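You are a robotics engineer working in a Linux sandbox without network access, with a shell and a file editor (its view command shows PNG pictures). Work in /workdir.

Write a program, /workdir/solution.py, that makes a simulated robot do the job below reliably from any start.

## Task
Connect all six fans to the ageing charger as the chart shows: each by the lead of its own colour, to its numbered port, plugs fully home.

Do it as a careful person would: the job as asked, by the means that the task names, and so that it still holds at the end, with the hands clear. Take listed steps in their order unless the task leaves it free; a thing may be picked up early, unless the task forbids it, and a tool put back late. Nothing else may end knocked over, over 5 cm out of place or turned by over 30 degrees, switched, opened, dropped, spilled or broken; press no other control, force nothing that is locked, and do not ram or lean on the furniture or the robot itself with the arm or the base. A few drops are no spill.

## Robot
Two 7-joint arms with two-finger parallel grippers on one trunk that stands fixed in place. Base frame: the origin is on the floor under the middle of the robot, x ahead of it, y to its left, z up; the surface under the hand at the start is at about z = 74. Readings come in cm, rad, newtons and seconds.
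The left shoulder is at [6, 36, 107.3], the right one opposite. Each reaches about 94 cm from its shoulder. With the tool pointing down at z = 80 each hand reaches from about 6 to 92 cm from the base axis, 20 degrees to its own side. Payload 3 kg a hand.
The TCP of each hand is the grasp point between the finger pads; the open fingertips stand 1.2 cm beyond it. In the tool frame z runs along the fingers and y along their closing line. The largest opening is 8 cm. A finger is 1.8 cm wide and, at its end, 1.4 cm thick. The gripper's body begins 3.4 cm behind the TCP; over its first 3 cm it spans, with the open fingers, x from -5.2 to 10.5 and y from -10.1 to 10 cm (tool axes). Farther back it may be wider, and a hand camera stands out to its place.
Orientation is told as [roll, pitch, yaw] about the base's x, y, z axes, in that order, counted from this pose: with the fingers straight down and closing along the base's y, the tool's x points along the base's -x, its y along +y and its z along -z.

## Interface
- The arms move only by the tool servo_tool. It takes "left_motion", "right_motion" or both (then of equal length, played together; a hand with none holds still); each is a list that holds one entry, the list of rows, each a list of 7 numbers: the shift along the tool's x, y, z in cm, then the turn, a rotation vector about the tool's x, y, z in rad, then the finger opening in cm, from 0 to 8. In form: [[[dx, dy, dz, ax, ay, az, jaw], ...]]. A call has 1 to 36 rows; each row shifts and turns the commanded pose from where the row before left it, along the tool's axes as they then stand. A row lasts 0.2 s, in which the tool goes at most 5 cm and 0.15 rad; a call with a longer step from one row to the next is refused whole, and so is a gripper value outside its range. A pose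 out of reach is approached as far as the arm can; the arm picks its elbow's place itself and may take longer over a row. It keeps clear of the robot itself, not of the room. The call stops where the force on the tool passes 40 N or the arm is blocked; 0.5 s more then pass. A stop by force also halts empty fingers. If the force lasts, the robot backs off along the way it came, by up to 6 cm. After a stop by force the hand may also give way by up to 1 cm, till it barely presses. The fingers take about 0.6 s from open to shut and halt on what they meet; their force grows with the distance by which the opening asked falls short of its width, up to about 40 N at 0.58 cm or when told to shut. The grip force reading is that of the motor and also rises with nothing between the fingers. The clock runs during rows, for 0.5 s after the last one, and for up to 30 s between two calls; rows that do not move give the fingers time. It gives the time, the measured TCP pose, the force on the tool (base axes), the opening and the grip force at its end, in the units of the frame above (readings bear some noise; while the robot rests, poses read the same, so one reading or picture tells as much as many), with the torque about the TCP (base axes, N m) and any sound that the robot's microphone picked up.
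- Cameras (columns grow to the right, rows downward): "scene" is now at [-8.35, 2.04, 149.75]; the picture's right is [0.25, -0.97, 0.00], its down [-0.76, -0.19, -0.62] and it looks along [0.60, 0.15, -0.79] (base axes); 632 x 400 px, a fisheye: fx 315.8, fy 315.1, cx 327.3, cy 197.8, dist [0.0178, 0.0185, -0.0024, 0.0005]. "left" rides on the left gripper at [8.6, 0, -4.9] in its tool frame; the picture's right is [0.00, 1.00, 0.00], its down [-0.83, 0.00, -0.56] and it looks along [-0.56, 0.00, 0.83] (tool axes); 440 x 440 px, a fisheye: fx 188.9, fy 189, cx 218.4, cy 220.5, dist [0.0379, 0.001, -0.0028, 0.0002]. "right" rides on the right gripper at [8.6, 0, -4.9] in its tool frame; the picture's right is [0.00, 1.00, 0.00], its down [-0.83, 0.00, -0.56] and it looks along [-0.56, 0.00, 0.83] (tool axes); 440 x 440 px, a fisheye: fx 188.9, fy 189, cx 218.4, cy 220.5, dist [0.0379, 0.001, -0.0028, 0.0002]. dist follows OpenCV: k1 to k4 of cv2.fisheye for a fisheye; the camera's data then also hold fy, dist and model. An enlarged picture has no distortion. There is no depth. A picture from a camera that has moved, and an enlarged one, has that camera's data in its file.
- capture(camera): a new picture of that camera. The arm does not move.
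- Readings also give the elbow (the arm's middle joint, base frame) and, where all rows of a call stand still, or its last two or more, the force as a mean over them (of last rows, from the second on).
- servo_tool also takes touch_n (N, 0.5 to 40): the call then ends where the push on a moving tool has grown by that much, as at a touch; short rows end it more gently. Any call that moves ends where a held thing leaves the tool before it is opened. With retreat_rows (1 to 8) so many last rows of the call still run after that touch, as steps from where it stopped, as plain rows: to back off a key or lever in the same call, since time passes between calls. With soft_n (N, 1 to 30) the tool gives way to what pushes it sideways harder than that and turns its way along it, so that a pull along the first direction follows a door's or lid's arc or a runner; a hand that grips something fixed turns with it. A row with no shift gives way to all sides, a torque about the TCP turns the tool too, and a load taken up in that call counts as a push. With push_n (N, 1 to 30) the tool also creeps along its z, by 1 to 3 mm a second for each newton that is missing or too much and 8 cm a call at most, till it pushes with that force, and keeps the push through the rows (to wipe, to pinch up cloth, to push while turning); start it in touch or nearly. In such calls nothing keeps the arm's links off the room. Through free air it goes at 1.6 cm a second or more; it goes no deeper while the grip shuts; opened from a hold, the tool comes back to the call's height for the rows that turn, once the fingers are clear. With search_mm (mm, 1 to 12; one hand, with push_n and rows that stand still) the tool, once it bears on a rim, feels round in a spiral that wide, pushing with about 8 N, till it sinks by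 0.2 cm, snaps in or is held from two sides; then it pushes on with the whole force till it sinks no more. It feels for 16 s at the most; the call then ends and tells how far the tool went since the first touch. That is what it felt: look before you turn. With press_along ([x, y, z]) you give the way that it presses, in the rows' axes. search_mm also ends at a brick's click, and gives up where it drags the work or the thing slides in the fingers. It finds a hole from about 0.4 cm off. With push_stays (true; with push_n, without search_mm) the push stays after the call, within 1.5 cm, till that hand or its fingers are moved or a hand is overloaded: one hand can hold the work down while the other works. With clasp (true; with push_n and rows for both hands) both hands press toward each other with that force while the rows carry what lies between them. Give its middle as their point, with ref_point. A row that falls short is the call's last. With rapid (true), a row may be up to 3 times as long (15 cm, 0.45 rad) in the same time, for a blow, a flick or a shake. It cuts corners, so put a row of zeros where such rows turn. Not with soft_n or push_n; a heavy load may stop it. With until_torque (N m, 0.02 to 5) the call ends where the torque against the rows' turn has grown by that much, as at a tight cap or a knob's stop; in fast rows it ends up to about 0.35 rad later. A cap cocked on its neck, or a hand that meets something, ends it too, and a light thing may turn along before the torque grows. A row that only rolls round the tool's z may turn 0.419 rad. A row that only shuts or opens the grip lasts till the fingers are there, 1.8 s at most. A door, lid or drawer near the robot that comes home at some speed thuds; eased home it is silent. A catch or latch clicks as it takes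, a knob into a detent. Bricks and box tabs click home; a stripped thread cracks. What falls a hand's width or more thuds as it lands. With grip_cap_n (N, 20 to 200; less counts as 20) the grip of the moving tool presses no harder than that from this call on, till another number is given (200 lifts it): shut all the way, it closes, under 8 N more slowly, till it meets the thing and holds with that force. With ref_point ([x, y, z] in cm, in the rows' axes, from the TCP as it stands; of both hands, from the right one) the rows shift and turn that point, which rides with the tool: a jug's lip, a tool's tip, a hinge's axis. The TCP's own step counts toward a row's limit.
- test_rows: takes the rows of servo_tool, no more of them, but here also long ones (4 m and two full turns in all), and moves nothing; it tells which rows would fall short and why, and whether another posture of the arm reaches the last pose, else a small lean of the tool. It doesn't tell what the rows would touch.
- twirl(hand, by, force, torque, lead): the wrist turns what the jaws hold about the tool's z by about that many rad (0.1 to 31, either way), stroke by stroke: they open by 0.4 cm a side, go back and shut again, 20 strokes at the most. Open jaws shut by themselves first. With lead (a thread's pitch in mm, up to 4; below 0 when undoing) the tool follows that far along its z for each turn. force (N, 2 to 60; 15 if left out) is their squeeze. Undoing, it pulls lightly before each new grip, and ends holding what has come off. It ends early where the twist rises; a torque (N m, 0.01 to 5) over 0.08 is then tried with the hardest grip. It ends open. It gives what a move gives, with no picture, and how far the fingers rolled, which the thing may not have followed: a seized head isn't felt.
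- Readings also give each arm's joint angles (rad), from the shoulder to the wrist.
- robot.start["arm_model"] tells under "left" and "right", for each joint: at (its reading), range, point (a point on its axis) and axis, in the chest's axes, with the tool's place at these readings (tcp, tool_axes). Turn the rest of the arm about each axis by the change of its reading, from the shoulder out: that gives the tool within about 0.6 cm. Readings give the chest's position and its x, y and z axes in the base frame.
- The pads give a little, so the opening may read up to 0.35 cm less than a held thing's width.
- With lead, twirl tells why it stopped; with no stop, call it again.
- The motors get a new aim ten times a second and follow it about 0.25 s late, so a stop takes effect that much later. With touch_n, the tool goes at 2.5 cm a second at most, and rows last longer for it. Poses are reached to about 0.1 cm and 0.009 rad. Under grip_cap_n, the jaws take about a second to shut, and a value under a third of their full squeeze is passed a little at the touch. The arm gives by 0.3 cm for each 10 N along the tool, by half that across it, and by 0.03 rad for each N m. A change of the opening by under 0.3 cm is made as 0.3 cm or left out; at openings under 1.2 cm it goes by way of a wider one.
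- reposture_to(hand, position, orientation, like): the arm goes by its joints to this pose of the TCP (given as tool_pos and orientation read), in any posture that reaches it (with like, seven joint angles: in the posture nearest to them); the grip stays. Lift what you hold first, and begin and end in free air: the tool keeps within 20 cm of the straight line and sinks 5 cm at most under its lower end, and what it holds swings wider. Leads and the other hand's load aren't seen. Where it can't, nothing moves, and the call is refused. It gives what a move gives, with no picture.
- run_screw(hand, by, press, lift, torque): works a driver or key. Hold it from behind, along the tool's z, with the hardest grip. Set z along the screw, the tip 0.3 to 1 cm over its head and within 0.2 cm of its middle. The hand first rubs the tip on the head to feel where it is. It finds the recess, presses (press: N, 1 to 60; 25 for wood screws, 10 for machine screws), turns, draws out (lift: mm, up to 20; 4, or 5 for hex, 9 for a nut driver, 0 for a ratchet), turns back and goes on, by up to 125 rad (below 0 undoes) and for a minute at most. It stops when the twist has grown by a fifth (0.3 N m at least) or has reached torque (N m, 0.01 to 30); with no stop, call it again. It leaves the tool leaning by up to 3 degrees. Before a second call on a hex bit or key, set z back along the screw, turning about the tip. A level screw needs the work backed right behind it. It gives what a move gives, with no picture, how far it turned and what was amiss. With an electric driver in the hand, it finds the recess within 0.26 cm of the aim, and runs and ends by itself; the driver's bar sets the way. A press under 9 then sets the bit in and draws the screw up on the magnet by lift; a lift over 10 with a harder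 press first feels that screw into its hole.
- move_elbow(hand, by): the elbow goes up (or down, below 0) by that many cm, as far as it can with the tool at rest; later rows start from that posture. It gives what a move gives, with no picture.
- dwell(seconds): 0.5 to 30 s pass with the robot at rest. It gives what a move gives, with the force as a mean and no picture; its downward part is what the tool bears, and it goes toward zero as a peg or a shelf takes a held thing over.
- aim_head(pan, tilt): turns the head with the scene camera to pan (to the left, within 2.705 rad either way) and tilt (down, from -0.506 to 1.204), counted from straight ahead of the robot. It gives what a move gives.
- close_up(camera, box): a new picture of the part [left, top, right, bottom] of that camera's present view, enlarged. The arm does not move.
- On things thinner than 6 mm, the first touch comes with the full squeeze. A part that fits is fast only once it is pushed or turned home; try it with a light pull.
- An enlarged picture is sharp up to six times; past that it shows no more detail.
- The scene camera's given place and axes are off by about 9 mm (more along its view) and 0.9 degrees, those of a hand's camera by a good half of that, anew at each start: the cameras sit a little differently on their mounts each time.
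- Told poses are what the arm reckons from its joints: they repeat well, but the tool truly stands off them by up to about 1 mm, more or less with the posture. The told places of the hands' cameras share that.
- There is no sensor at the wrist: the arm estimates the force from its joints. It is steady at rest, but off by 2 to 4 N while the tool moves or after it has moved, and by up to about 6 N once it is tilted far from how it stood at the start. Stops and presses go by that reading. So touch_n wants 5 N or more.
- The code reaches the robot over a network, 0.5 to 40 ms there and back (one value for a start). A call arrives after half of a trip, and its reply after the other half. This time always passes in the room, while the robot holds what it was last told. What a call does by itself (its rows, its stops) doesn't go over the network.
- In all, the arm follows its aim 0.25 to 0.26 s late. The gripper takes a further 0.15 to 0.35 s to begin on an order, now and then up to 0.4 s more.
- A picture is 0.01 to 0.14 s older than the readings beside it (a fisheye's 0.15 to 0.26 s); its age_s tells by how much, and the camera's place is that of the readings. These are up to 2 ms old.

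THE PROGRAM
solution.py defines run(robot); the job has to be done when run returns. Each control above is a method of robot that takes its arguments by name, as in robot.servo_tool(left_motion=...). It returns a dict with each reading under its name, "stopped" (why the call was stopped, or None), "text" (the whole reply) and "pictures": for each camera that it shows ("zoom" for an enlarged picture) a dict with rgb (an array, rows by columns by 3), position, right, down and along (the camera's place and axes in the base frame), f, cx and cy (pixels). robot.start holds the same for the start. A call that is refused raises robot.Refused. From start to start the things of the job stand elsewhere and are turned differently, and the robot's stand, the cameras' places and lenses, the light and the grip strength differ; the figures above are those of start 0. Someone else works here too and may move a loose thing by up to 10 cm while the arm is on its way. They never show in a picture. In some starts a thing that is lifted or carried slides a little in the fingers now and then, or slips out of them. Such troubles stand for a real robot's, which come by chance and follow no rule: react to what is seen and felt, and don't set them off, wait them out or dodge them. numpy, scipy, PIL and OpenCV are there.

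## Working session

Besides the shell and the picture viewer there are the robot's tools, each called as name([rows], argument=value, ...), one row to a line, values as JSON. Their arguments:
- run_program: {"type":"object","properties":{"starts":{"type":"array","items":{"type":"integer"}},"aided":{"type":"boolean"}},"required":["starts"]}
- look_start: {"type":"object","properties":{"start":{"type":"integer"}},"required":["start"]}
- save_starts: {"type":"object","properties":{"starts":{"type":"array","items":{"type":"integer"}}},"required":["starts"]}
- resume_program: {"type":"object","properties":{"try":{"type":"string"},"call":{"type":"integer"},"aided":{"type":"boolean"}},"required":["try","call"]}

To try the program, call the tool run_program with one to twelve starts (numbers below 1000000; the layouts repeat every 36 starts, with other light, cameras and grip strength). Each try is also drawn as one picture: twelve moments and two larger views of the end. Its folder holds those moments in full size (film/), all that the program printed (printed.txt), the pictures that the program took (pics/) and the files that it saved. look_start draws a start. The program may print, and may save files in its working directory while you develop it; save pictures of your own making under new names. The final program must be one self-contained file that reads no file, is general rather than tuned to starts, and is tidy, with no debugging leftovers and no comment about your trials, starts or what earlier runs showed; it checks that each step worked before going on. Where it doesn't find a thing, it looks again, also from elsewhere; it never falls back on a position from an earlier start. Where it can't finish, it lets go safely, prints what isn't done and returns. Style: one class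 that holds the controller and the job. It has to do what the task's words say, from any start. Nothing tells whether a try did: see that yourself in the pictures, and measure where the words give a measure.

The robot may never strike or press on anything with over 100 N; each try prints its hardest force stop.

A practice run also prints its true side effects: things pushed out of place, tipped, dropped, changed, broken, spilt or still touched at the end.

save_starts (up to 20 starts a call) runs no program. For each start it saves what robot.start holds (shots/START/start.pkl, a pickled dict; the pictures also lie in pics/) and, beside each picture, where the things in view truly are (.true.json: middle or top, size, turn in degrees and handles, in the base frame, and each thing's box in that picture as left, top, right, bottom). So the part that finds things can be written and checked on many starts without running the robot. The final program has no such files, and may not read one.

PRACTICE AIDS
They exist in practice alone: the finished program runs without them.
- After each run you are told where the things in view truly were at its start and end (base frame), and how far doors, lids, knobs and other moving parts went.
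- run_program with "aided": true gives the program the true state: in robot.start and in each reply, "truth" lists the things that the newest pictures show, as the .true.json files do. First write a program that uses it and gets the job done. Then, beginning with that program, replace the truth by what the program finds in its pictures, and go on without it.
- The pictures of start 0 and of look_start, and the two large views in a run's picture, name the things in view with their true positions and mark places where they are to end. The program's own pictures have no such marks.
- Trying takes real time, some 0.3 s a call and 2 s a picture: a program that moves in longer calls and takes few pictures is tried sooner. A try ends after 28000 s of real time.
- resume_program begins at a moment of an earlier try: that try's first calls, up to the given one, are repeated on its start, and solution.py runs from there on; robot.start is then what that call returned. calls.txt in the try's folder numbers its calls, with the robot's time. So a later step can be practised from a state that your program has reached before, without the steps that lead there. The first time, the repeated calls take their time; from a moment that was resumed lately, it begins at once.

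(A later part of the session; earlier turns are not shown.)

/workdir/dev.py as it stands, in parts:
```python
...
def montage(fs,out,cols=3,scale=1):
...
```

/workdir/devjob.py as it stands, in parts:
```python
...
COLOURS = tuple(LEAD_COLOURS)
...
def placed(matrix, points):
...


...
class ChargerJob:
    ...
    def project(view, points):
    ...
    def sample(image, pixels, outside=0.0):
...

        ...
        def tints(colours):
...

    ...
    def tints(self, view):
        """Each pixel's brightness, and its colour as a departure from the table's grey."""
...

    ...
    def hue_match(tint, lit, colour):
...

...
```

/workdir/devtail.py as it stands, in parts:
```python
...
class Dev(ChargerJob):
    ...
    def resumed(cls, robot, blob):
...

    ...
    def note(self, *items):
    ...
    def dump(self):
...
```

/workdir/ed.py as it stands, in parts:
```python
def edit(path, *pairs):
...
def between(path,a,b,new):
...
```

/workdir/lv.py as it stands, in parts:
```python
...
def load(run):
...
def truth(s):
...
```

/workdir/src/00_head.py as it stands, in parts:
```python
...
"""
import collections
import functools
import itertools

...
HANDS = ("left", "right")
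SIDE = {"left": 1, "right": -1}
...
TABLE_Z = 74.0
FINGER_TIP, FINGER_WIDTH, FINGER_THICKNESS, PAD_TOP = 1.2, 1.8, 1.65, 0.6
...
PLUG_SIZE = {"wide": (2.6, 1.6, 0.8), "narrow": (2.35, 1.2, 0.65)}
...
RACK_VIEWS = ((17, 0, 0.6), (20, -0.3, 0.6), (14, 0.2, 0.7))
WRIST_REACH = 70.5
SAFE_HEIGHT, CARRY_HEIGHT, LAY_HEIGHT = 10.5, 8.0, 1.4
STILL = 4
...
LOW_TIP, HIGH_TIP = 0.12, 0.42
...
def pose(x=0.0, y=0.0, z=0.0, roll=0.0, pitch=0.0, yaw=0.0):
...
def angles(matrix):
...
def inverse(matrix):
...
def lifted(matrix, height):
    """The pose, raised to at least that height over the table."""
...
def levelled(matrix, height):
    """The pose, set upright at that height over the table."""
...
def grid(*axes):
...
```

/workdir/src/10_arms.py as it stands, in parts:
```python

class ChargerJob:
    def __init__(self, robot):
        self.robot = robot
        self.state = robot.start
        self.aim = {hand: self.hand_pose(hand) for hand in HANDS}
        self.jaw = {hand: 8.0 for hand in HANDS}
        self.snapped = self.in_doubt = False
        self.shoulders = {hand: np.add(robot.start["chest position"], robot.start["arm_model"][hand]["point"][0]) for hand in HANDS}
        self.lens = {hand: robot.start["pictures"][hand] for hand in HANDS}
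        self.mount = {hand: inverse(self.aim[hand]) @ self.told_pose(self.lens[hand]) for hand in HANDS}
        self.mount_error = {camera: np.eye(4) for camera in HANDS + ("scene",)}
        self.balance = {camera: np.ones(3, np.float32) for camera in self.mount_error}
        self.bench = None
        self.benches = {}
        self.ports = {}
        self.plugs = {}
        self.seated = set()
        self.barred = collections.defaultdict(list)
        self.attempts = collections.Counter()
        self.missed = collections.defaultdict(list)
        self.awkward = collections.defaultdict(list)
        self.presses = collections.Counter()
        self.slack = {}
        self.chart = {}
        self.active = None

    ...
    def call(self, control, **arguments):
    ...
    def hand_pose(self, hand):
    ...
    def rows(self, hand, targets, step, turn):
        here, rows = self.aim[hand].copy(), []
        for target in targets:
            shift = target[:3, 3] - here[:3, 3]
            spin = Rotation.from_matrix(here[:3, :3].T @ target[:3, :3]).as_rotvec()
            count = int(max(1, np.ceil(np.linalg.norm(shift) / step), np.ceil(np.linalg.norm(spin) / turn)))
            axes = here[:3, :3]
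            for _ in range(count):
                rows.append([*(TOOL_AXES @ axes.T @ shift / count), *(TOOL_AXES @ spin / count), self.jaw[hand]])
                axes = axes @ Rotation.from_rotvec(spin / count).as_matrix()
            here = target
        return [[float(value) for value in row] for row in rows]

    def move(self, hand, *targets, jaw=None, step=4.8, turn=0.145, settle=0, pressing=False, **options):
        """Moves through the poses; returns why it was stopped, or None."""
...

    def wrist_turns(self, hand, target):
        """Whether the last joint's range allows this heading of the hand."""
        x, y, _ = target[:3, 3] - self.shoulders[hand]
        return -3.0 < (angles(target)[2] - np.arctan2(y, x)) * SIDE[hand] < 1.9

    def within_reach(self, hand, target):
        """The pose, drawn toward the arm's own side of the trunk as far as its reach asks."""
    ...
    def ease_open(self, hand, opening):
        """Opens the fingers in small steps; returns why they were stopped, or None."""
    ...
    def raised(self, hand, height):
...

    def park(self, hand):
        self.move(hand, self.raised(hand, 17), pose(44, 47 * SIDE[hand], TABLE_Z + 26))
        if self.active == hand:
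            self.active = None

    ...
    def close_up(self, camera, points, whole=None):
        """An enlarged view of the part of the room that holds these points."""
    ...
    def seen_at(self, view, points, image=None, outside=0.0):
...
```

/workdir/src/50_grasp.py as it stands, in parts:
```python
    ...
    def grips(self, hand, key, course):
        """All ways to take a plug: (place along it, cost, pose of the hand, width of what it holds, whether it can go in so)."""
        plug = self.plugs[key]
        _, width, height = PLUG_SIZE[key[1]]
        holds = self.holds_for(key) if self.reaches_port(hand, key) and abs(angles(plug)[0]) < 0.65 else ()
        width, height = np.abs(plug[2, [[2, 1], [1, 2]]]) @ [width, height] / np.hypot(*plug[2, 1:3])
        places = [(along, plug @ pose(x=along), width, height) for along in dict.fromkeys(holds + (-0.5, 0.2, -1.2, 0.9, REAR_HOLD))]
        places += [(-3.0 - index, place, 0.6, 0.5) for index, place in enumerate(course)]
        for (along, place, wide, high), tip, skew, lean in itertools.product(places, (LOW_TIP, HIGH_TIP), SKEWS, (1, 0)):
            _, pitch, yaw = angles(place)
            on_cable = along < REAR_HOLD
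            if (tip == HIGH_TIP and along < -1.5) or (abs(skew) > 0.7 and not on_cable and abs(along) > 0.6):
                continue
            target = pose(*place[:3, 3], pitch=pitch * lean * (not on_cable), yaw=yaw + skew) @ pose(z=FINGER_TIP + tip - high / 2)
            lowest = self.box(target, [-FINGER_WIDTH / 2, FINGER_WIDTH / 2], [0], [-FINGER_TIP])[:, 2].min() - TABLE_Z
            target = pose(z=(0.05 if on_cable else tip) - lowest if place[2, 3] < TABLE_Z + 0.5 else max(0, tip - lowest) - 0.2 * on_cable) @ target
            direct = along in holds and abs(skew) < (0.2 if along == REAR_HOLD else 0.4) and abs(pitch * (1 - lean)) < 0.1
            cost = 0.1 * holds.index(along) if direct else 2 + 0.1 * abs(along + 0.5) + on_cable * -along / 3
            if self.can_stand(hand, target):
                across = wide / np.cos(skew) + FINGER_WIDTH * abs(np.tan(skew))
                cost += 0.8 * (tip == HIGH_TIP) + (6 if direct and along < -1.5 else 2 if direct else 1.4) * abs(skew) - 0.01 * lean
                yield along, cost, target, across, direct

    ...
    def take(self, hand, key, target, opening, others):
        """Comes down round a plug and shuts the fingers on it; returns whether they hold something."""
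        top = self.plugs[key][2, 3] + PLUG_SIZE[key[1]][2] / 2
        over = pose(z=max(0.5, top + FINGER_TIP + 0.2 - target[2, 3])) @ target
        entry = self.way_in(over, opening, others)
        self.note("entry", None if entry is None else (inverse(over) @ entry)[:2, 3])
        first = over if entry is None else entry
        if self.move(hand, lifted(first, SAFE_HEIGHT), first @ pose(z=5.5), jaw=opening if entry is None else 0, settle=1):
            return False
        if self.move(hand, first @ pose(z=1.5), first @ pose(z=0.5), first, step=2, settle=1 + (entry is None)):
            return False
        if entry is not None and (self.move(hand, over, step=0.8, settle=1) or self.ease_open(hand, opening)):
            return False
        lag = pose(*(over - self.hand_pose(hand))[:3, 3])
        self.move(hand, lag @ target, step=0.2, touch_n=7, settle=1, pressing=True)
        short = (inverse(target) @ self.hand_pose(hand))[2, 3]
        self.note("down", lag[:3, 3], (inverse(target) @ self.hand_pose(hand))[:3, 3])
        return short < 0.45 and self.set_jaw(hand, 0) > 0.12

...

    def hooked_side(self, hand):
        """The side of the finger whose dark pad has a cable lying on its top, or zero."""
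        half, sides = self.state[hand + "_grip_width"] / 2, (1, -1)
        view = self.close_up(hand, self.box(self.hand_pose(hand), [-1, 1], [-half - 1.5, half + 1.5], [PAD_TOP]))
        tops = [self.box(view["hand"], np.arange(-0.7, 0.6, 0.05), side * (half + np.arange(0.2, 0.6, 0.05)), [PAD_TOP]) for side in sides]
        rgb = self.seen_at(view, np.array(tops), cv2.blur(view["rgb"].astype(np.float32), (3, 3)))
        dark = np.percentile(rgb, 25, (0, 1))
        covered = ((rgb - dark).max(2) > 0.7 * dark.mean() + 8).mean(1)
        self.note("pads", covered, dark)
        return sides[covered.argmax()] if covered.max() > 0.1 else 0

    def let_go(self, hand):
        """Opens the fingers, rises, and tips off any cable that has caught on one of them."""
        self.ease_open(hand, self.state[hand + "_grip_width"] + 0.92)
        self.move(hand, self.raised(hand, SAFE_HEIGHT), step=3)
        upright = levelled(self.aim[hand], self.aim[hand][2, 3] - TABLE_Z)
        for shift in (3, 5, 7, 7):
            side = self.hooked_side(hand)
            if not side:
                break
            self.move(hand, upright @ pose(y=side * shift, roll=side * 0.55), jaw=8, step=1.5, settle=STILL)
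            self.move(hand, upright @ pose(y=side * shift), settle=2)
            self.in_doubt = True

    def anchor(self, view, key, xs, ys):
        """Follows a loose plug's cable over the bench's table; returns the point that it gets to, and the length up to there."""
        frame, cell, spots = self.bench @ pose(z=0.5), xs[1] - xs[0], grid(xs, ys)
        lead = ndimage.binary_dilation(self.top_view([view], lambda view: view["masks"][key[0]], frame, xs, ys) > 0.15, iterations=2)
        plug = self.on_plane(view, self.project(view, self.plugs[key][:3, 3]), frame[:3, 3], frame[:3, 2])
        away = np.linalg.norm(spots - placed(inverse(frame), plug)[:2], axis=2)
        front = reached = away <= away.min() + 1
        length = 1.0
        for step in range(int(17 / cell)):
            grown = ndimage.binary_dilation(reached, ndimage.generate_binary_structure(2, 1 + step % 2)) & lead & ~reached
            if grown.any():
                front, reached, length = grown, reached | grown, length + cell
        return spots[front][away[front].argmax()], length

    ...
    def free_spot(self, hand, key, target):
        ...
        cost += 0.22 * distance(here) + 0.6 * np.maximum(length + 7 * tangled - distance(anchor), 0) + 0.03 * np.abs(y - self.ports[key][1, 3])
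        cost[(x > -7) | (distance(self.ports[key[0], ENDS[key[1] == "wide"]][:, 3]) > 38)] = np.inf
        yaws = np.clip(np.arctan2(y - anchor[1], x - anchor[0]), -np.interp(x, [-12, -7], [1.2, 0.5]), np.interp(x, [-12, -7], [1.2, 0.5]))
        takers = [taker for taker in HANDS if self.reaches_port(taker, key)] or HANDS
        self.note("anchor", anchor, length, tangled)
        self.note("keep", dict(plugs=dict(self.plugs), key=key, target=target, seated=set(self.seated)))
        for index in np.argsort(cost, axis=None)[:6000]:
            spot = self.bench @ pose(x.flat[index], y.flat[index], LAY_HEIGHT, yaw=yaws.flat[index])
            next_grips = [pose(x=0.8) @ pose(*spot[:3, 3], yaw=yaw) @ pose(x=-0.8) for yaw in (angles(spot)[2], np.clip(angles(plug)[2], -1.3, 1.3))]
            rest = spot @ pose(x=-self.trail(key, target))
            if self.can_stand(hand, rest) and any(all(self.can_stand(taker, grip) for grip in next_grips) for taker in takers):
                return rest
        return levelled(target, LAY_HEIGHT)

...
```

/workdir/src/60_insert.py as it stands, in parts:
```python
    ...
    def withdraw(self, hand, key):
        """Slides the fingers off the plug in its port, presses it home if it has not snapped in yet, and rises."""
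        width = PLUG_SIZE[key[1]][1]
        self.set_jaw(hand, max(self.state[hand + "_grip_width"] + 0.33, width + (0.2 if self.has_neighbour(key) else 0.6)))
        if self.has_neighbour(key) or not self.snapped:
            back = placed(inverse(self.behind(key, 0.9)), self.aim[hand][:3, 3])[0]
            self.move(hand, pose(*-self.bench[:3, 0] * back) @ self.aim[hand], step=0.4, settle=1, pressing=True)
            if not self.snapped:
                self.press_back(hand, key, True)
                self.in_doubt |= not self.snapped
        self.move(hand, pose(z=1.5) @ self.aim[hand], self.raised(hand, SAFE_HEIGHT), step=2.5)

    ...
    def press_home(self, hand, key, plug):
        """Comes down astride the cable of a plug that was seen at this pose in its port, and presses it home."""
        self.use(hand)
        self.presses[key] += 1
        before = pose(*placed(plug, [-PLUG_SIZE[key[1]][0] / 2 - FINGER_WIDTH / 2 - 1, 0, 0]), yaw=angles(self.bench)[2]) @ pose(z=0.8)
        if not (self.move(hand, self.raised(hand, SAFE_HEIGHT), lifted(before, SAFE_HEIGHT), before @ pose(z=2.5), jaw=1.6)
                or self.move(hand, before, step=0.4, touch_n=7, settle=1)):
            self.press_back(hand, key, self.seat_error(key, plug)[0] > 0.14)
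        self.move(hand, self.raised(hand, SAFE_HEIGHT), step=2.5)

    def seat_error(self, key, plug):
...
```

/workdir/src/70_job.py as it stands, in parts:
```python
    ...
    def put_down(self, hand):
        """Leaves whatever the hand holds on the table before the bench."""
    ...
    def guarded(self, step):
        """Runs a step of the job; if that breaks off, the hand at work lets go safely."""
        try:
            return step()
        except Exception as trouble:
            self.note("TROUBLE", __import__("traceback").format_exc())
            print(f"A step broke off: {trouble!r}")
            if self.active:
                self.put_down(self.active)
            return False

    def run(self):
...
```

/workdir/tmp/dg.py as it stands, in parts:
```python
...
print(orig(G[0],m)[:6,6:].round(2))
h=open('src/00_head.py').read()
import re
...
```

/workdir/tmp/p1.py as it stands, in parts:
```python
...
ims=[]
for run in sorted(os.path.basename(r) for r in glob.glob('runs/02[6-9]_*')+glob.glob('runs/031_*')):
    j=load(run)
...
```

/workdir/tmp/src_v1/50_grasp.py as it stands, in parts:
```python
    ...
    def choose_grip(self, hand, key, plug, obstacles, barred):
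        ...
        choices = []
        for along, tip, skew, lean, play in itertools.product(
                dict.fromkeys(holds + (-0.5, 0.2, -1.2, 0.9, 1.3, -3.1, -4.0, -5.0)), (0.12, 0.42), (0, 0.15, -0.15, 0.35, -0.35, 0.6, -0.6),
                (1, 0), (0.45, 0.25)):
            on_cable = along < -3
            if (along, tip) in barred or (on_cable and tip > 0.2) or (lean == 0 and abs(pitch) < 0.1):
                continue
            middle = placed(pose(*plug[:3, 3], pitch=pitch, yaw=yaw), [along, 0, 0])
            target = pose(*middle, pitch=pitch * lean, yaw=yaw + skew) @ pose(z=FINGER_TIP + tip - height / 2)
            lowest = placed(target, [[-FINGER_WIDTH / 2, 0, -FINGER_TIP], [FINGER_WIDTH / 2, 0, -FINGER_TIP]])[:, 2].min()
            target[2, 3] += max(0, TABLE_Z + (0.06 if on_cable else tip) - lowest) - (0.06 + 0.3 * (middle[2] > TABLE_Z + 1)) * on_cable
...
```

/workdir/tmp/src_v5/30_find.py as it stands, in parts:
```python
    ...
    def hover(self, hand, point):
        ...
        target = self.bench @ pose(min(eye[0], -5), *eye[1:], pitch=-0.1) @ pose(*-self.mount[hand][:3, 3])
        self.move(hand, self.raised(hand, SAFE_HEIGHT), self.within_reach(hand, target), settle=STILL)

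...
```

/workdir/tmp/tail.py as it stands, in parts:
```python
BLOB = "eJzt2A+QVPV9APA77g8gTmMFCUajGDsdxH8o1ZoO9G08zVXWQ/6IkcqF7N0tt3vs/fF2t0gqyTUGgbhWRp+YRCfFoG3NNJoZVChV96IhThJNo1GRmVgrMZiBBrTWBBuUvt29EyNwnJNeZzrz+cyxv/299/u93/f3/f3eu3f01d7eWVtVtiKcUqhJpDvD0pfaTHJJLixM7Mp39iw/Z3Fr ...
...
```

View /workdir/tmp/m.png

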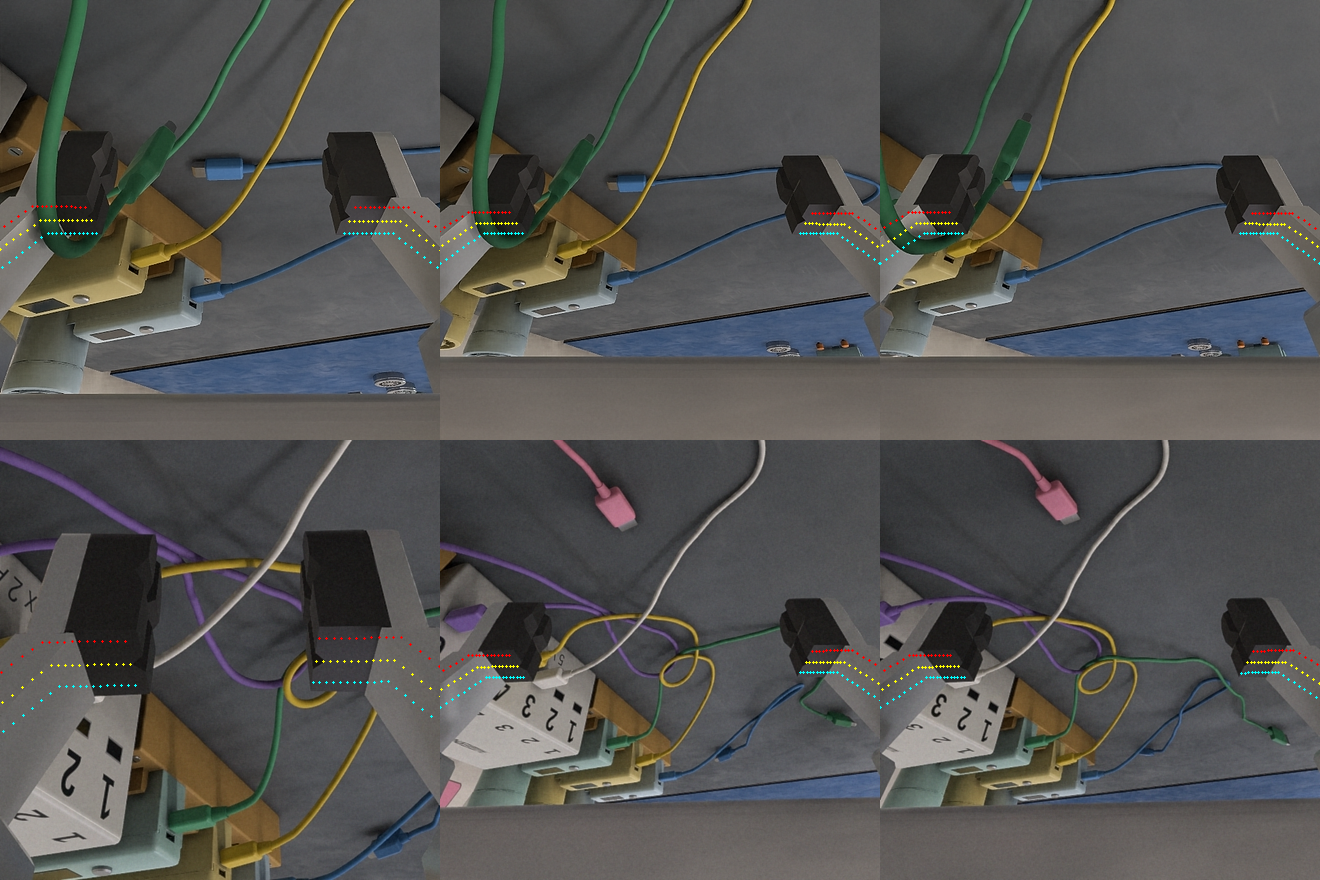

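```bash
cd /workdir; python3 - <<'E'
from lv import *
th=truth(0)
for k,t in th.items():
    if 'fan' in k or 'charger' in k or 'rack' in k: print(k,{a:b for a,b in t.items() if a not in('name','box')})
E
cat > tmp/p4.py <<'E'
from lv import *
from devjob import *
import sys,os
def test(j,view,half):
    out=np.arange(0.25,2.7,0.05)
    pts=np.array([[[[x,side*(half+o),np.interp(o,[1.2,2.7],[0.6,2.0])] for o in out] for x in np.arange(-0.6,0.55,0.1)] for side in (1,-1)])
    bright,tint=j.tints(view)
    px=j.project(view,placed(view['hand'],pts))
    b=j.sample(bright,px,np.nan); t=j.sample(tint,px)
    col=np.max([j.hue_match(t,3.0,c) for c in COLOURS if c!='white'],0)*(b>25)
    bb=np.nan_to_num(b)
    op=ndimage.grey_opening(bb,size=(1,1,17))
    bump=(bb>1.35*op+12)&(bb>0)
    return (col>0.5).mean((1,2)),bump.mean((1,2)),px,np.nanpercentile(b,[10,50,90])
ims=[]
for run in sorted(os.path.basename(r) for r in glob.glob('runs/02[6-9]_*')+glob.glob('runs/03[1-3]_*')):
    j=load(run)
    vs=[v for v in j.log if 'held' in v] if not run.startswith('031') else j.log
    if run.startswith('032'): vs=[v for v in j.log if v['call'] in (307,310,313,316,577,580,720,723)]
    r=[test(j,v,v['width']/2) for v in vs]
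    c=np.array([x[0] for x in r]); b=np.array([x[1] for x in r])
    if run[:3] in('031','032'): print(run,[v['call'] for v in vs],c.T,b.T,sep='\n')
    else: print(run,len(vs),c.max(0),b.max(0),np.median([x[3] for x in r],0))
    for v,x in zip(vs,r):
        if max(x[0].max(),x[1].max())>0.04 and run[:3]!='032':
            im=v['rgb'].copy()
            for p in x[2].reshape(-1,2)[::7]: cv2.circle(im,tuple(int(x) for x in p),1,(255,0,0),-1)
            k=260/max(im.shape[:2]); im=cv2.resize(im,None,fx=k,fy=k,interpolation=cv2.INTER_AREA)
            cv2.putText(im,f"{run[:3]}/{run[9:]} {v['call']} {x[0].max():.2f} {x[1].max():.2f}",(4,14),0,0.45,(255,255,0),1,cv2.LINE_AA); ims.append(im)
print(len(ims))
if ims: montage(ims[:20],'tmp/m.png',cols=5)
E
PYTHONPATH=$PYTHONPATH:. python3 tmp/p4.py 2>&1 | grep -v Warn
```

```text
026_start13 12 [0. 0.] [0.308 0.267] [ 30.025  82.552 110.733]
026_start3 12 [0. 0.] [0.291 0.308] [ 40.178  87.615 131.035]
026_start6 12 [0. 0.] [0.291 0.303] [ 40.269 101.537 130.633]
026_start9 12 [0.015 0.019] [0.299 0.32 ] [ 38.657  89.959 121.371]
027_start10 14 [0. 0.] [0.301 0.274] [ 36.381  91.266 116.587]
027_start11 19 [0. 0.] [0.298 0.282] [ 32.422  73.565 110.722]
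027_start12 16 [0. 0.] [0.303 0.301] [ 37.261  97.119 119.928]
027_start14 14 [0. 0.] [0.316 0.32 ] [ 34.535  89.01  116.155]
027_start16 16 [0. 0.] [0.289 0.306] [29.457 73.97  95.454]
027_start17 14 [0. 0.] [0.291 0.27 ] [ 29.558  84.478 106.38 ]
028_start11 12 [0.003 0.   ] [0.301 0.303] [ 31.622  81.216 111.709]
028_start14 12 [0. 0.] [0.306 0.311] [ 35.045  94.777 117.189]
028_start16 13 [0. 0.] [0.291 0.31 ] [30.7   79.365 96.766]
028_start17 12 [0. 0.] [0.31  0.281] [ 30.093  79.344 106.698]
029_start36 12 [0.002 0.   ] [0.306 0.318] [ 31.529  86.773 108.397]
029_start37 12 [0. 0.] [0.293 0.321] [ 30.417  82.127 100.128]
029_start39 12 [0. 0.] [0.276 0.298] [ 48.005  70.238 156.819]
029_start46 19 [0. 0.] [0.296 0.298] [ 33.723  81.635 113.98 ]
029_start48 12 [0.002 0.   ] [0.287 0.281] [ 27.666  77.87  106.762]
029_start49 12 [0. 0.] [0.267 0.306] [ 32.942  79.407 115.596]
031_start46
[301, 304]
[[0.  0. ]
 [0.1 0. ]]
[[0.046 0.   ]
 [0.082 0.   ]]
032_start46
[307, 310, 313, 316, 577, 580, 720, 723]
[[0.    0.    0.    0.    0.    0.    0.    0.   ]
 [0.165 0.202 0.146 0.112 0.    0.    0.    0.   ]]
[[0.    0.    0.    0.    0.209 0.053 0.192 0.075]
 [0.236 0.259 0.259 0.296 0.    0.    0.    0.   ]]
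033_start48 1 [0. 0.] [0.245 0.218] [ 33.038  49.557 101.956]
268
```

View /workdir/tmp/m.png

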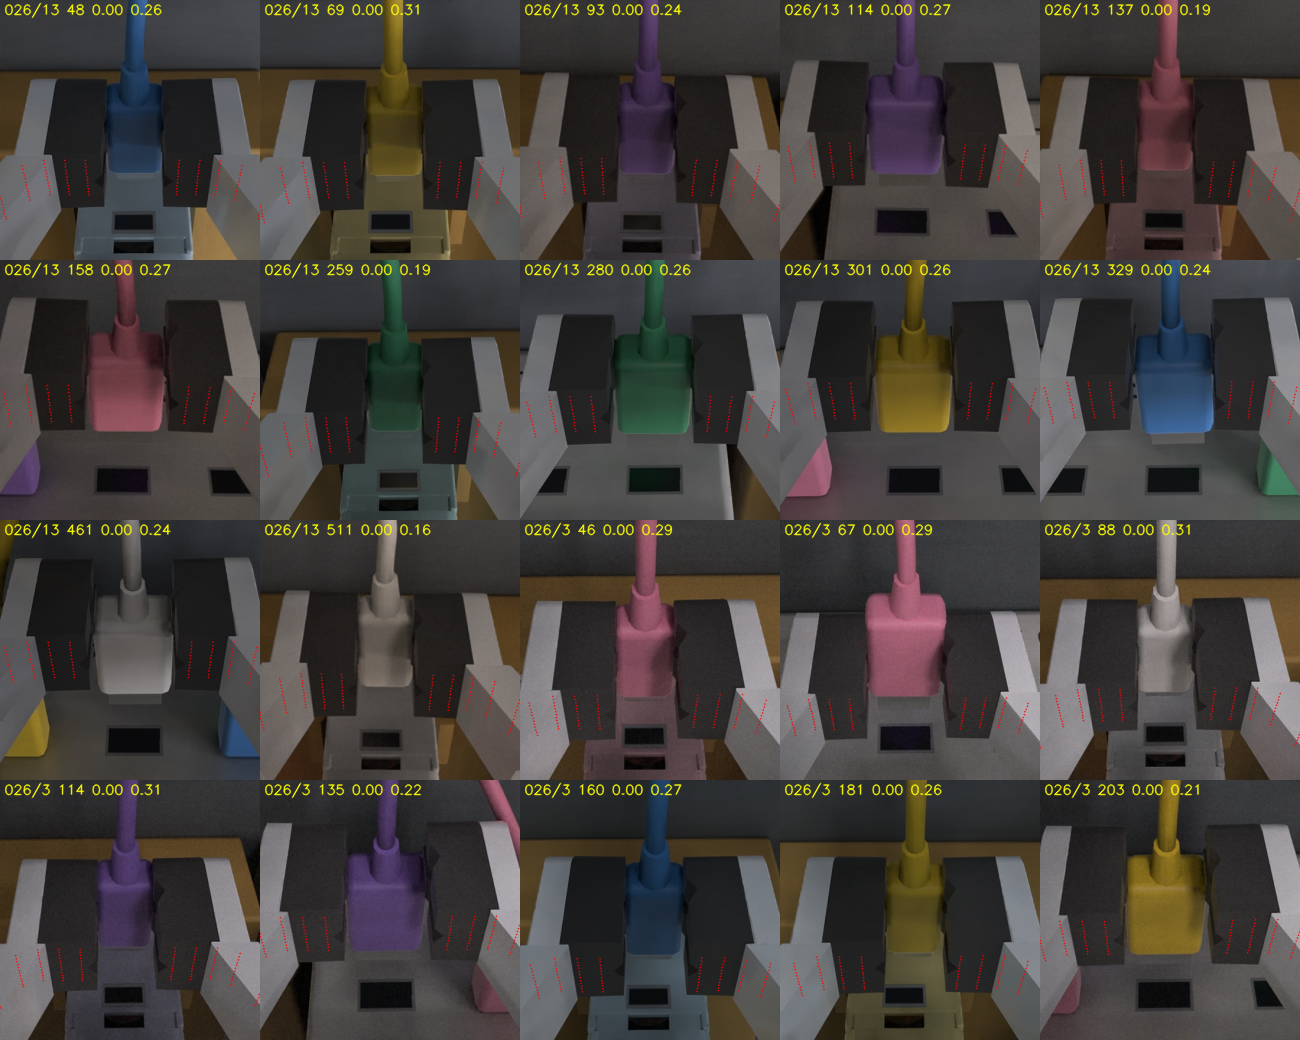

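```bash
cd /workdir; cat ed.py; ls shots | head -30; python3 - <<'E'
import json,glob
f=glob.glob('shots/0/pics/*scene*.true.json')
for t in json.load(open(f[0]))['things']:
    print({a:b for a,b in t.items() if a!='box'})
E
cat > tmp/p4.py <<'E'
from lv import *
from devjob import *
import sys,os,warnings
warnings.simplefilter('ignore')
def test(j,view,half):
    out=np.arange(0.25,2.7,0.05)
    pts=np.array([[[x,side*(half+o),np.interp(o,[1.2,2.7],[0.6,2.0])] for x in np.arange(-0.6,0.55,0.1) for o in out] for side in (1,-1)])
    O=np.tile(out,12)
    bright,tint=j.tints(view)
    px=j.project(view,placed(view['hand'],pts))
    b=j.sample(bright,px,np.nan); t=j.sample(tint,px)
    col=np.max([j.hue_match(t,3.0,c) for c in COLOURS if c!='white'],0)*(b>25)
    link=np.nanmedian(b[:,O>1.3],1).max()
    white=b>link*np.where(O<0.8,0.8,1.35)
    return (col>0.5).mean(1),white.mean(1),px,(np.nanpercentile(b[:,O<0.8],95,axis=1).max()/link,np.nanpercentile(b,98,axis=1).max()/link)
ims=[]
for run in sorted(os.path.basename(r) for r in glob.glob('runs/02[6-9]_*')+glob.glob('runs/03[1-3]_*')):
    j=load(run)
    vs=[v for v in j.log if 'held' in v] if not run.startswith('031') else j.log
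    if run.startswith('032'): vs=[v for v in j.log if v['call'] in (307,310,313,316,577,580,720,723)]
    r=[test(j,v,v['width']/2) for v in vs]
    c=np.array([x[0] for x in r]); b=np.array([x[1] for x in r])
    if run[:3] in('031','032'): print(run,[v['call'] for v in vs],c.T,b.T,np.array([x[3] for x in r]).T,sep='\n')
    else: print(run,len(vs),c.max(0),b.max(0),np.max([x[3] for x in r],0))
E
PYTHONPATH=$PYTHONPATH:. python3 tmp/p4.py 2>&1
```

```text
def edit(path, *pairs):
    s=open(path).read()
    for a,b in pairs:
        assert s.count(a)==1, (path, a[:70], s.count(a))
        s=s.replace(a,b)
    open(path,'w').write(s)
def between(path,a,b,new):
    s=open(path).read(); i=s.index(a); j=s.index(b,i) if b else len(s)
    open(path,'w').write(s[:i]+new+s[j:])
0
1
10
11
12
13
14
15
16
17
2
3
4
5
6
7
8
9
{'name': 'blue charge lead', 'centre': [46.4, 25.7, 74.2], 'corners': [[58.2, 24.0, 74.4], [58.3, 28.0, 74.4], [35.7, 27.0, 74.2], [35.8, 24.1, 74.2]], 'top_z': 74.4}
{'name': 'blue wide plug', 'centre': [60.2, 24.0, 74.4], 'size': [1.6, 0.8, 4.3], 'yaw': -89.0, 'tilt': 90, 'foot_top_z': [74.0, 74.8]}
{'name': 'blue narrow plug', 'centre': [60.1, 28.0, 74.4], 'size': [1.2, 0.7, 3.8], 'yaw': -89.0, 'tilt': 90, 'foot_top_z': [74.0, 74.7]}
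{'name': 'yellow charge lead', 'centre': [46.9, 14.4, 74.2], 'corners': [[58.9, 16.0, 74.4], [36.5, 16.3, 74.2], [36.5, 13.2, 74.2], [58.5, 12.0, 74.4]], 'top_z': 74.4}
{'name': 'yellow wide plug', 'centre': [60.6, 11.9, 74.4], 'size': [1.6, 0.8, 4.3], 'yaw': -92.0, 'tilt': 90, 'foot_top_z': [74.0, 74.8]}
{'name': 'yellow narrow plug', 'centre': [60.7, 15.9, 74.4], 'size': [1.2, 0.7, 3.8], 'yaw': -92.0, 'tilt': 90, 'foot_top_z': [74.0, 74.7]}
{'name': 'green charge lead', 'centre': [44.9, -6.9, 74.3], 'corners': [[56.6, -2.7, 74.4], [53.2, 1.0, 74.4], [36.1, -12.1, 74.4], [37.6, -14.4, 74.2]], 'top_z': 74.6}
{'name': 'green wide plug', 'centre': [58.5, -1.9, 74.4], 'size': [1.6, 0.8, 4.3], 'yaw': -66.0, 'tilt': 90, 'foot_top_z': [74.0, 74.9]}
{'name': 'green narrow plug', 'centre': [54.9, 1.6, 74.4], 'size': [1.2, 0.7, 3.8], 'yaw': -70.0, 'tilt': 90, 'foot_top_z': [74.0, 74.7]}
{'name': 'purple charge lead', 'centre': [45.9, -8.0, 74.3], 'corners': [[57.6, -8.1, 74.4], [35.7, -5.2, 74.2], [35.6, -7.8, 74.2], [57.6, -11.1, 74.4]], 'top_z': 74.6}
{'name': 'purple wide plug', 'centre': [59.6, -7.9, 74.4], 'size': [1.6, 0.8, 4.3], 'yaw': -85.0, 'tilt': 90, 'foot_top_z': [74.0, 74.8]}
{'name': 'purple narrow plug', 'centre': [59.4, -11.3, 74.4], 'size': [1.2, 0.7, 3.8], 'yaw': -97.0, 'tilt': 90, 'foot_top_z': [74.0, 74.7]}
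{'name': 'white charge lead', 'centre': [49.9, -28.9, 74.2], 'corners': [[61.3, -24.5, 74.4], [58.9, -21.2, 74.4], [40.4, -32.8, 74.4], [42.2, -35.7, 74.6]], 'top_z': 74.6}
{'name': 'white wide plug', 'centre': [60.7, -20.1, 74.4], 'size': [1.6, 0.8, 4.3], 'yaw': -57.0, 'tilt': 90, 'foot_top_z': [74.0, 74.8]}
{'name': 'white narrow plug', 'centre': [62.8, -23.5, 74.4], 'size': [1.2, 0.7, 3.8], 'yaw': -57.0, 'tilt': 90, 'foot_top_z': [74.0, 74.7]}
{'name': 'pink charge lead', 'centre': [42.7, -33.2, 74.4], 'corners': [[54.4, -30.6, 74.4], [52.6, -26.5, 74.4], [32.9, -35.5, 74.2], [34.1, -38.6, 74.2]], 'top_z': 74.7}
026_start13 12 [0. 0.] [0.061 0.   ] [0.825 1.398]
026_start3 12 [0. 0.] [0.065 0.041] [nan nan]
026_start6 12 [0. 0.] [0.06  0.061] [1.073 1.581]
026_start9 12 [0.015 0.019] [0.039 0.02 ] [nan nan]
027_start10 14 [0. 0.] [0.068 0.   ] [nan nan]
027_start11 19 [0. 0.] [0.    0.041] [nan nan]
027_start12 16 [0. 0.] [0.099 0.02 ] [nan nan]
027_start14 14 [0. 0.] [0.032 0.034] [nan nan]
027_start16 16 [0. 0.] [0.068 0.041] [nan nan]
027_start17 14 [0. 0.] [0.104 0.041] [nan nan]
028_start11 12 [0.003 0.   ] [0.    0.041] [nan nan]
028_start14 12 [0. 0.] [0.054 0.02 ] [nan nan]
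028_start16 13 [0. 0.] [0.071 0.041] [0.997 1.485]
028_start17 12 [0. 0.] [0.054 0.032] [0.975 1.37 ]
029_start36 12 [0.002 0.   ] [0.066 0.02 ] [nan nan]
029_start37 12 [0. 0.] [0.058 0.02 ] [nan nan]
029_start39 12 [0. 0.] [0.   0.02] [nan nan]
029_start46 19 [0. 0.] [0.071 0.041] [nan nan]
029_start48 12 [0.002 0.   ] [0.083 0.   ] [0.92  1.415]
029_start49 12 [0. 0.] [0.056 0.02 ] [0.909 1.431]
031_start46
[301, 304]
[[0.  0. ]
 [0.1 0. ]]
[[0.    0.041]
 [0.    0.   ]]
[[0.693 0.862]
 [1.019 1.257]]
032_start46
[307, 310, 313, 316, 577, 580, 720, 723]
[[0.    0.    0.    0.    0.    0.    0.    0.   ]
 [0.165 0.202 0.146 0.112 0.    0.    0.    0.   ]]
[[0.041 0.002 0.024 0.066 0.    0.    0.    0.   ]
 [0.    0.    0.    0.07  0.034 0.02  0.022 0.02 ]]
[[0.866 0.779 0.833 1.101 1.033 0.977 0.899 0.917]
 [1.184 1.076 1.086 1.493 1.069 1.173 1.085 1.177]]
033_start48 1 [0. 0.] [0.066 0.   ] [0.912 1.473]
```

```bash
cd /workdir; cp -r src tmp/src_v6; python3 - <<'E'
from ed import *
edit('src/00_head.py',('''class ChargerJob:''','''class ChargerJob:''')) if False else None
edit('src/10_arms.py',
('''        here, rows = self.aim[hand].copy(), []
        for target in targets:
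            shift =''','''        """The rows that lead through the poses; a wide turn goes the way round that the wrist allows."""
        here, rows, targets = self.aim[hand].copy(), [], list(targets)
        while targets:
            turning = (self.wrist_angle(hand, targets[0]) - self.wrist_angle(hand, here)) * SIDE[hand]
            target = pose(*here[:3, 3], *angles(here) + [0, 0, np.sign(turning)]) if abs(turning) > 2 else targets.pop(0)
            shift ='''),
('''    def wrist_turns(self, hand, target):
        """Whether the last joint's range allows this heading of the hand."""
        x, y, _ = target[:3, 3] - self.shoulders[hand]
        return -3.0 < (angles(target)[2] - np.arctan2(y, x)) * SIDE[hand] < 1.9
''','''    def wrist_angle(self, hand, target):
        """The angle of the arm's last joint that gives the hand this heading."""
        x, y, _ = target[:3, 3] - self.shoulders[hand]
        least = np.mean(WRIST_RANGE) - np.pi
        return ((angles(target)[2] - np.arctan2(y, x)) * SIDE[hand] - least) % (2 * np.pi) + least

    def wrist_turns(self, hand, target):
        return WRIST_RANGE[0] < self.wrist_angle(hand, target) < WRIST_RANGE[1]
'''),
('''    def park(self, hand):
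        self.move(hand, self.raised(hand, 17), pose(44, 47 * SIDE[hand], TABLE_Z + 26))
''','''    def travel(self, hand, target, height):
        """Rises and goes through free air to a pose, in a new posture if need be; breaks the step off if it can't."""
        stopped = self.move(hand, self.raised(hand, height), target, settle=STILL)
        off = inverse(target) @ self.hand_pose(hand)
        if np.linalg.norm(off[:3, 3]) < 3 and np.linalg.norm(angles(off)) < 0.15:
            return
        if "force" not in stopped:
            target = lifted(target, 20)
            self.move(hand, self.raised(hand, 20))
            stopped = self.call("reposture_to", hand=hand, position=target[:3, 3].tolist(), orientation=angles(target).tolist(), like=self.posture[hand])
            self.aim[hand] = self.hand_pose(hand)
        if stopped:
            raise RuntimeError(f"the {hand} arm was {stopped}")

    def park(self, hand):
        self.travel(hand, pose(44, 47 * SIDE[hand], TABLE_Z + 26), 17)
'''),
('''        self.lens = {hand''','''        self.posture = {hand: [float(angle) for angle in robot.start[hand + "_joint angles"]] for hand in HANDS}
        self.lens = {hand'''))
edit('src/00_head.py',('WRIST_REACH = 70.5\n','WRIST_REACH, WRIST_RANGE = 70.5, (-3.0, 1.9)\n'))
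edit('src/30_find.py',('self.move(hand, self.raised(hand, SAFE_HEIGHT), self.within_reach(hand, target), settle=STILL)','self.travel(hand, self.within_reach(hand, target), SAFE_HEIGHT)'))
between('src/50_grasp.py','    def hooked_side','    def anchor','''    def hooked_side(self, hand):
        """The side of the finger that has a cable lying across its pad or its link, or zero."""
        sides, half = (1, -1), self.state[hand + "_grip_width"] / 2
        along, out = grid(np.arange(-0.6, 0.55, 0.1), np.arange(0.25, 2.7, 0.05)).reshape(-1, 2).T
        bands = [np.stack([along, side * (half + out), np.interp(out, [1.2, 2.7], [PAD_TOP, 2])], 1) for side in sides]
        view = self.close_up(hand, placed(self.hand_pose(hand), bands))
        bright, tint = (self.seen_at(view, placed(view["hand"], bands), layer) for layer in self.tints(view))
        coloured = np.max([self.hue_match(tint, 3.0, colour) for colour in COLOURS if colour != "white"], 0) * (bright > 25) > 0.5
        white = bright > np.median(bright[:, out > 1.3], 1).max() * np.where(out < 0.68, 0.85, 1.6)
        covered = (coloured | white).mean(1)
        self.note("pads", covered)
        return sides[covered.argmax()] if covered.max() > 0.04 else 0

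    def rise(self, hand):
        """Lifts the empty hand, and tips off any cable that has caught on a finger."""
        self.move(hand, pose(z=1.5) @ self.aim[hand], self.raised(hand, SAFE_HEIGHT), step=2.5)
        upright = levelled(self.aim[hand], self.aim[hand][2, 3] - TABLE_Z)
        for shift in (3, 5, 7, 7):
            side = self.hooked_side(hand)
            if not side:
                break
            self.move(hand, upright @ pose(y=side * shift, roll=side * 0.55), jaw=8, step=1.5, settle=STILL)
            self.move(hand, upright @ pose(y=side * shift), settle=2)
            self.in_doubt = True

    def let_go(self, hand):
        self.ease_open(hand, self.state[hand + "_grip_width"] + 0.92)
        self.rise(hand)

''')
edit('src/50_grasp.py',
('''        top = self.plugs[key][2, 3] + PLUG_SIZE[key[1]][2] / 2
        over =''','''        top = self.plugs[key][2, 3] + np.abs(self.plugs[key][2, 1:3]) @ PLUG_SIZE[key[1]][1:] / 2
        over ='''))
edit('src/60_insert.py',
('self.move(hand, pose(z=1.5) @ self.aim[hand], self.raised(hand, SAFE_HEIGHT), step=2.5)','self.rise(hand)'),
('''        self.move(hand, self.raised(hand, SAFE_HEIGHT), step=2.5)
''','''        self.rise(hand)
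'''))
E
grep -h "LIMIT" -B0 runs/032_start46/notes.txt | head -3; grep -rh "stopped" runs/032_start46/calls.txt | head -5; grep -n "limit" runs/032_start46/calls.txt | head -3;  sed -n 300,312p runs/032_start46/calls.txt | cut -c1-200; grep -n "#30[0-9]" runs/032_start46/notes.txt | cut -c1-200
```

```text
584 #443 stopped stopped in row 2 ( LIMIT None
--
1203 #950 stopped stopped in row 11  LIMIT None
300 392.0 s servo_tool
301 395.5 s servo_tool
302 397.6 s servo_tool
303 399.4 s servo_tool
304 400.6 s servo_tool
305 401.5 s servo_tool
306 402.6 s servo_tool
307 402.6 s close_up
308 404.8 s servo_tool
309 406.5 s servo_tool
310 406.5 s close_up
311 408.6 s servo_tool
312 410.3 s servo_tool
9:392 #300 lay [-13.347   8.062   1.4  ] 1.06
10:403 #307 pads [0.933 0.   ] [33.399 32.647 29.882]
```

```bash
cd /workdir; python3 - <<'E'
from ed import *
edit('src/10_arms.py',('''        if "force" not in stopped:
''','''        if "fell short" in stopped or "blocked" in stopped:
'''),('''f"the {hand} arm was {stopped}"''','''f"the {hand} arm: {stopped}"'''))
edit('src/50_grasp.py',
('SKEWS, (1, 0)):','SKEWS, (1, 0.6, 0)):'),
('abs(pitch * (1 - lean)) < 0.1\n','abs(pitch * (1 - lean)) < 0.16\n'),
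('''* abs(skew) - 0.01 * lean
''','''* abs(skew) + (0.01 + direct * abs(pitch)) * (1 - lean)
'''),
('''            next_grips = [pose(x=0.8) @ pose(*spot[:3, 3], yaw=yaw) @ pose(x=-0.8) for yaw in (angles(spot)[2], np.clip(angles(plug)[2], -1.3, 1.3))]
''','''            next_grips = [pose(x=0.8) @ pose(*spot[:3, 3], pitch=np.clip(angles(plug)[1], 0, 0.4), yaw=yaw) @ pose(x=-0.8)
                          for yaw in (angles(spot)[2], np.clip(angles(plug)[2], -1.3, 1.3))]
'''),
('''            if (tip == HIGH_TIP and along < -1.5) or (abs(skew) > 0.7 and not on_cable and abs(along) > 0.6):
''','''            if (tip == HIGH_TIP and along < -1.5) or (lean and on_cable) or (abs(skew) > 0.7 and not on_cable and abs(along) > 0.6):
'''),
('pitch=pitch * lean * (not on_cable), yaw','pitch=pitch * lean, yaw'))
edit('src/70_job.py',('''            if self.active:
                self.put_down(self.active)
            return False
''','''            with contextlib.suppress(Exception):
                self.put_down(self.active)
            return False
'''),('''        if self.active:
            self.park(self.active)
        for''','''        if self.active:
            self.guarded(functools.partial(self.park, self.active))
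        for'''))
edit('src/00_head.py',('import collections\n','import collections\nimport contextlib\n'))
E
cat > t8.py <<'E'


def run(robot):
    job = Dev.resumed(robot, BLOB)
    job.posture = {"left": [0.269, -0.077, 0.087, 2.147, 0.007, 1.07, 0.353], "right": [0.045, -0.096, 0.054, 2.204, 0.005, 1.035, 0.098]}
    hand = "left"
    job.aim[hand] = job.hand_pose(hand)
    job.jaw[hand] = job.state["left_grip_width"]
    try:
        job.rise(hand)
        job.travel(hand, pose(50, 40, TABLE_Z + 15, yaw=-2.9), 12)
        job.note("j", job.state["left_joint angles"], angles(job.hand_pose(hand)))
        job.travel(hand, pose(50, 45, TABLE_Z + 15, yaw=1.6), 12)
        job.note("j", job.state["left_joint angles"], angles(job.hand_pose(hand)))
        job.travel(hand, pose(50, 20, TABLE_Z + 15, yaw=2.9), 12)
        job.note("j", job.state["left_joint angles"], angles(job.hand_pose(hand)))
        job.WRIST = 1
        job.call("servo_tool", left_motion=[[[0, 0, 0, 0, 0, 0.14, 8]] * 12])
        job.aim[hand] = job.hand_pose(hand)
        job.note("j", job.state["left_joint angles"], angles(job.hand_pose(hand)))
        job.call("reposture_to", hand=hand, position=[44, 47, 100], orientation=[0, 0, 0], like=job.posture[hand])
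        job.note("j", job.state["left_joint angles"], angles(job.hand_pose(hand)), job.state["text"][:600])
    finally:
        job.dump()
E
python3 - <<'E'
import pickle,subprocess
d=pickle.load(open('/workdir/runs/029_start46/log.pkl','rb'))
open('/workdir/tmp/tail.py','w').write(f'\nBLOB = "{d["snaps"][272]}"\n'+open('/workdir/t8.py').read())
subprocess.run(['/workdir/build.sh','tmp/tail.py'])
E
head -3 runs/032_start46/calls.txt
```

```text
1 2.9 s servo_tool
2 4.4 s servo_tool
3 5.7 s aim_head
```

resume_program(try="runs/032_start46", call=306)

```text
start 46: the program ran to its end; ended at 446 s after 15 calls; force stops 0; side effects: none; picture: runs/034_start46/film.png
truly, at the start (base frame, cm): blue charge lead middle [45.5, 21.7, 74.2]; blue wide plug middle [57.1, 13.9, 74.4], turned -116.0 degrees; blue narrow plug middle [58.8, 17.5, 74.4], turned -116.0 degrees; yellow charge lead middle [43.0, 8.3, 74.2]; yellow wide plug middle [56.7, 5.7, 74.4], turned -92.0 degrees; yellow narrow plug middle [56.8, 9.7, 74.4], turned -92.0 degrees; green charge lead middle [44.1, -1.9, 74.3]; green wide plug middle [58.2, -2.3, 74.4], turned -86.0 degrees; green narrow plug middle [57.3, 1.4, 74.4], turned -74.0 degrees; purple charge lead middle [45.0, -8.1, 74.2]; purple wide plug middle [58.2, -9.9, 74.4], turned -93.0 degrees; purple narrow plug middle [57.9, -13.7, 74.4], turned -101.0 degrees; white charge lead middle [44.2, -27.1, 74.2]; white wide plug middle [55.1, -18.4, 74.4], turned -60.0 degrees; white narrow plug middle [57.1, -21.8, 74.4], turned -60.0 degrees; pink charge lead middle [45.5, -41.6, 74.2]
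truly, at the end (base frame, cm): blue charge lead middle [47.0, 21.7, 75.3]; blue wide plug middle [57.1, 13.9, 74.4], turned -116.0 degrees; blue narrow plug middle [61.9, 20.5, 79.0], turned -90.0 degrees; yellow charge lead middle [49.9, 0.8, 76.1]; yellow wide plug middle [61.7, -9.5, 77.9], turned -90.0 degrees; yellow narrow plug middle [61.9, 13.4, 79.0], turned -88.0 degrees; green charge lead middle [51.7, -0.6, 76.0]; green wide plug middle [61.5, -1.8, 74.4], turned 26.0 degrees; green narrow plug middle [61.9, 6.5, 79.0], turned -90.0 degrees; purple charge lead middle [49.8, -14.2, 76.1]; purple wide plug middle [61.7, -15.5, 78.0], turned -90.0 degrees; purple narrow plug middle [61.7, -22.5, 79.0], turned -90.0 degrees; white charge lead middle [46.3, -29.0, 75.2]; white wide plug middle [55.1, -18.4, 74.4], turned -60.0 degrees; white narrow plug middle [61.8, -29.6, 79.0], turned -90.0 degrees; pink charge lead middle [47.4, -38.7, 75.3]
```

```bash
cd /workdir; cat runs/034_start46/notes.txt | cut -c1-700; cat runs/034_start46/printed.txt | tail -5; python3 mv.py 034_start46 400 3 300-330
```

```text
404 #274 pads [0.    0.182]
407 #277 pads [0.    0.087]
411 #280 pads [0.    0.031]
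419 #281 j [-0.099, 0.028, 0.009, 2.59, 0.003, 0.522, -3.0] [ 0.002  0.002 -2.908]
427 #283 j [-0.058, 0.047, -0.141, 2.566, 0.017, 0.524, 1.382] [-0.004  0.002  1.595]
436 #285 j [0.073, 0.093, 0.271, 2.505, -0.044, 0.546, -3.009] [0.003 0.001 2.896]
440 #286 j [-1.157, 1.553, 1.623, 2.379, -1.522, 1.59, -3.639] [-0.002  0.004  1.422]
446 #287 j [0.103, -0.394, -0.389, 2.651, -0.194, 0.869, -0.133] [0.002 0.002 0.   ] t: 445.5
left_tool_pos: [43.95, 47.04, 100.05]
left_orientation: [0.002, 0.002, 0.0]
left_ft_force: [-0.1, -1.6, -0.9]
left_moment: [0.2, -0.31, -0.09]
left_grip_width: 8.0
left_grip_force: 0.0
left_joint angles: [0.103, -0.394, -0.389, 2.651, -0.194, 0.869, -0.133]
left_elbow: [1.3, 39.59, 139.4]
right_tool_pos: [43.68, -46.95, 99.97]
right_orientation: [0.0, 0.002, 0.0]
right_ft_force: [-0.9, 0.9, 0.2]
right_moment: [-0.08, -0.14, -0.1]
right_grip_width: 2.23
right_grip_force: 0.1
right_joint angles: [-0.016, -0.387, -0.272, 2.662, -0.134, 0.86, -0.18]
right_elbow: [1.4, -38.09, 139.61]
ches
034_start46 [308, 311, 314] 70 3
```

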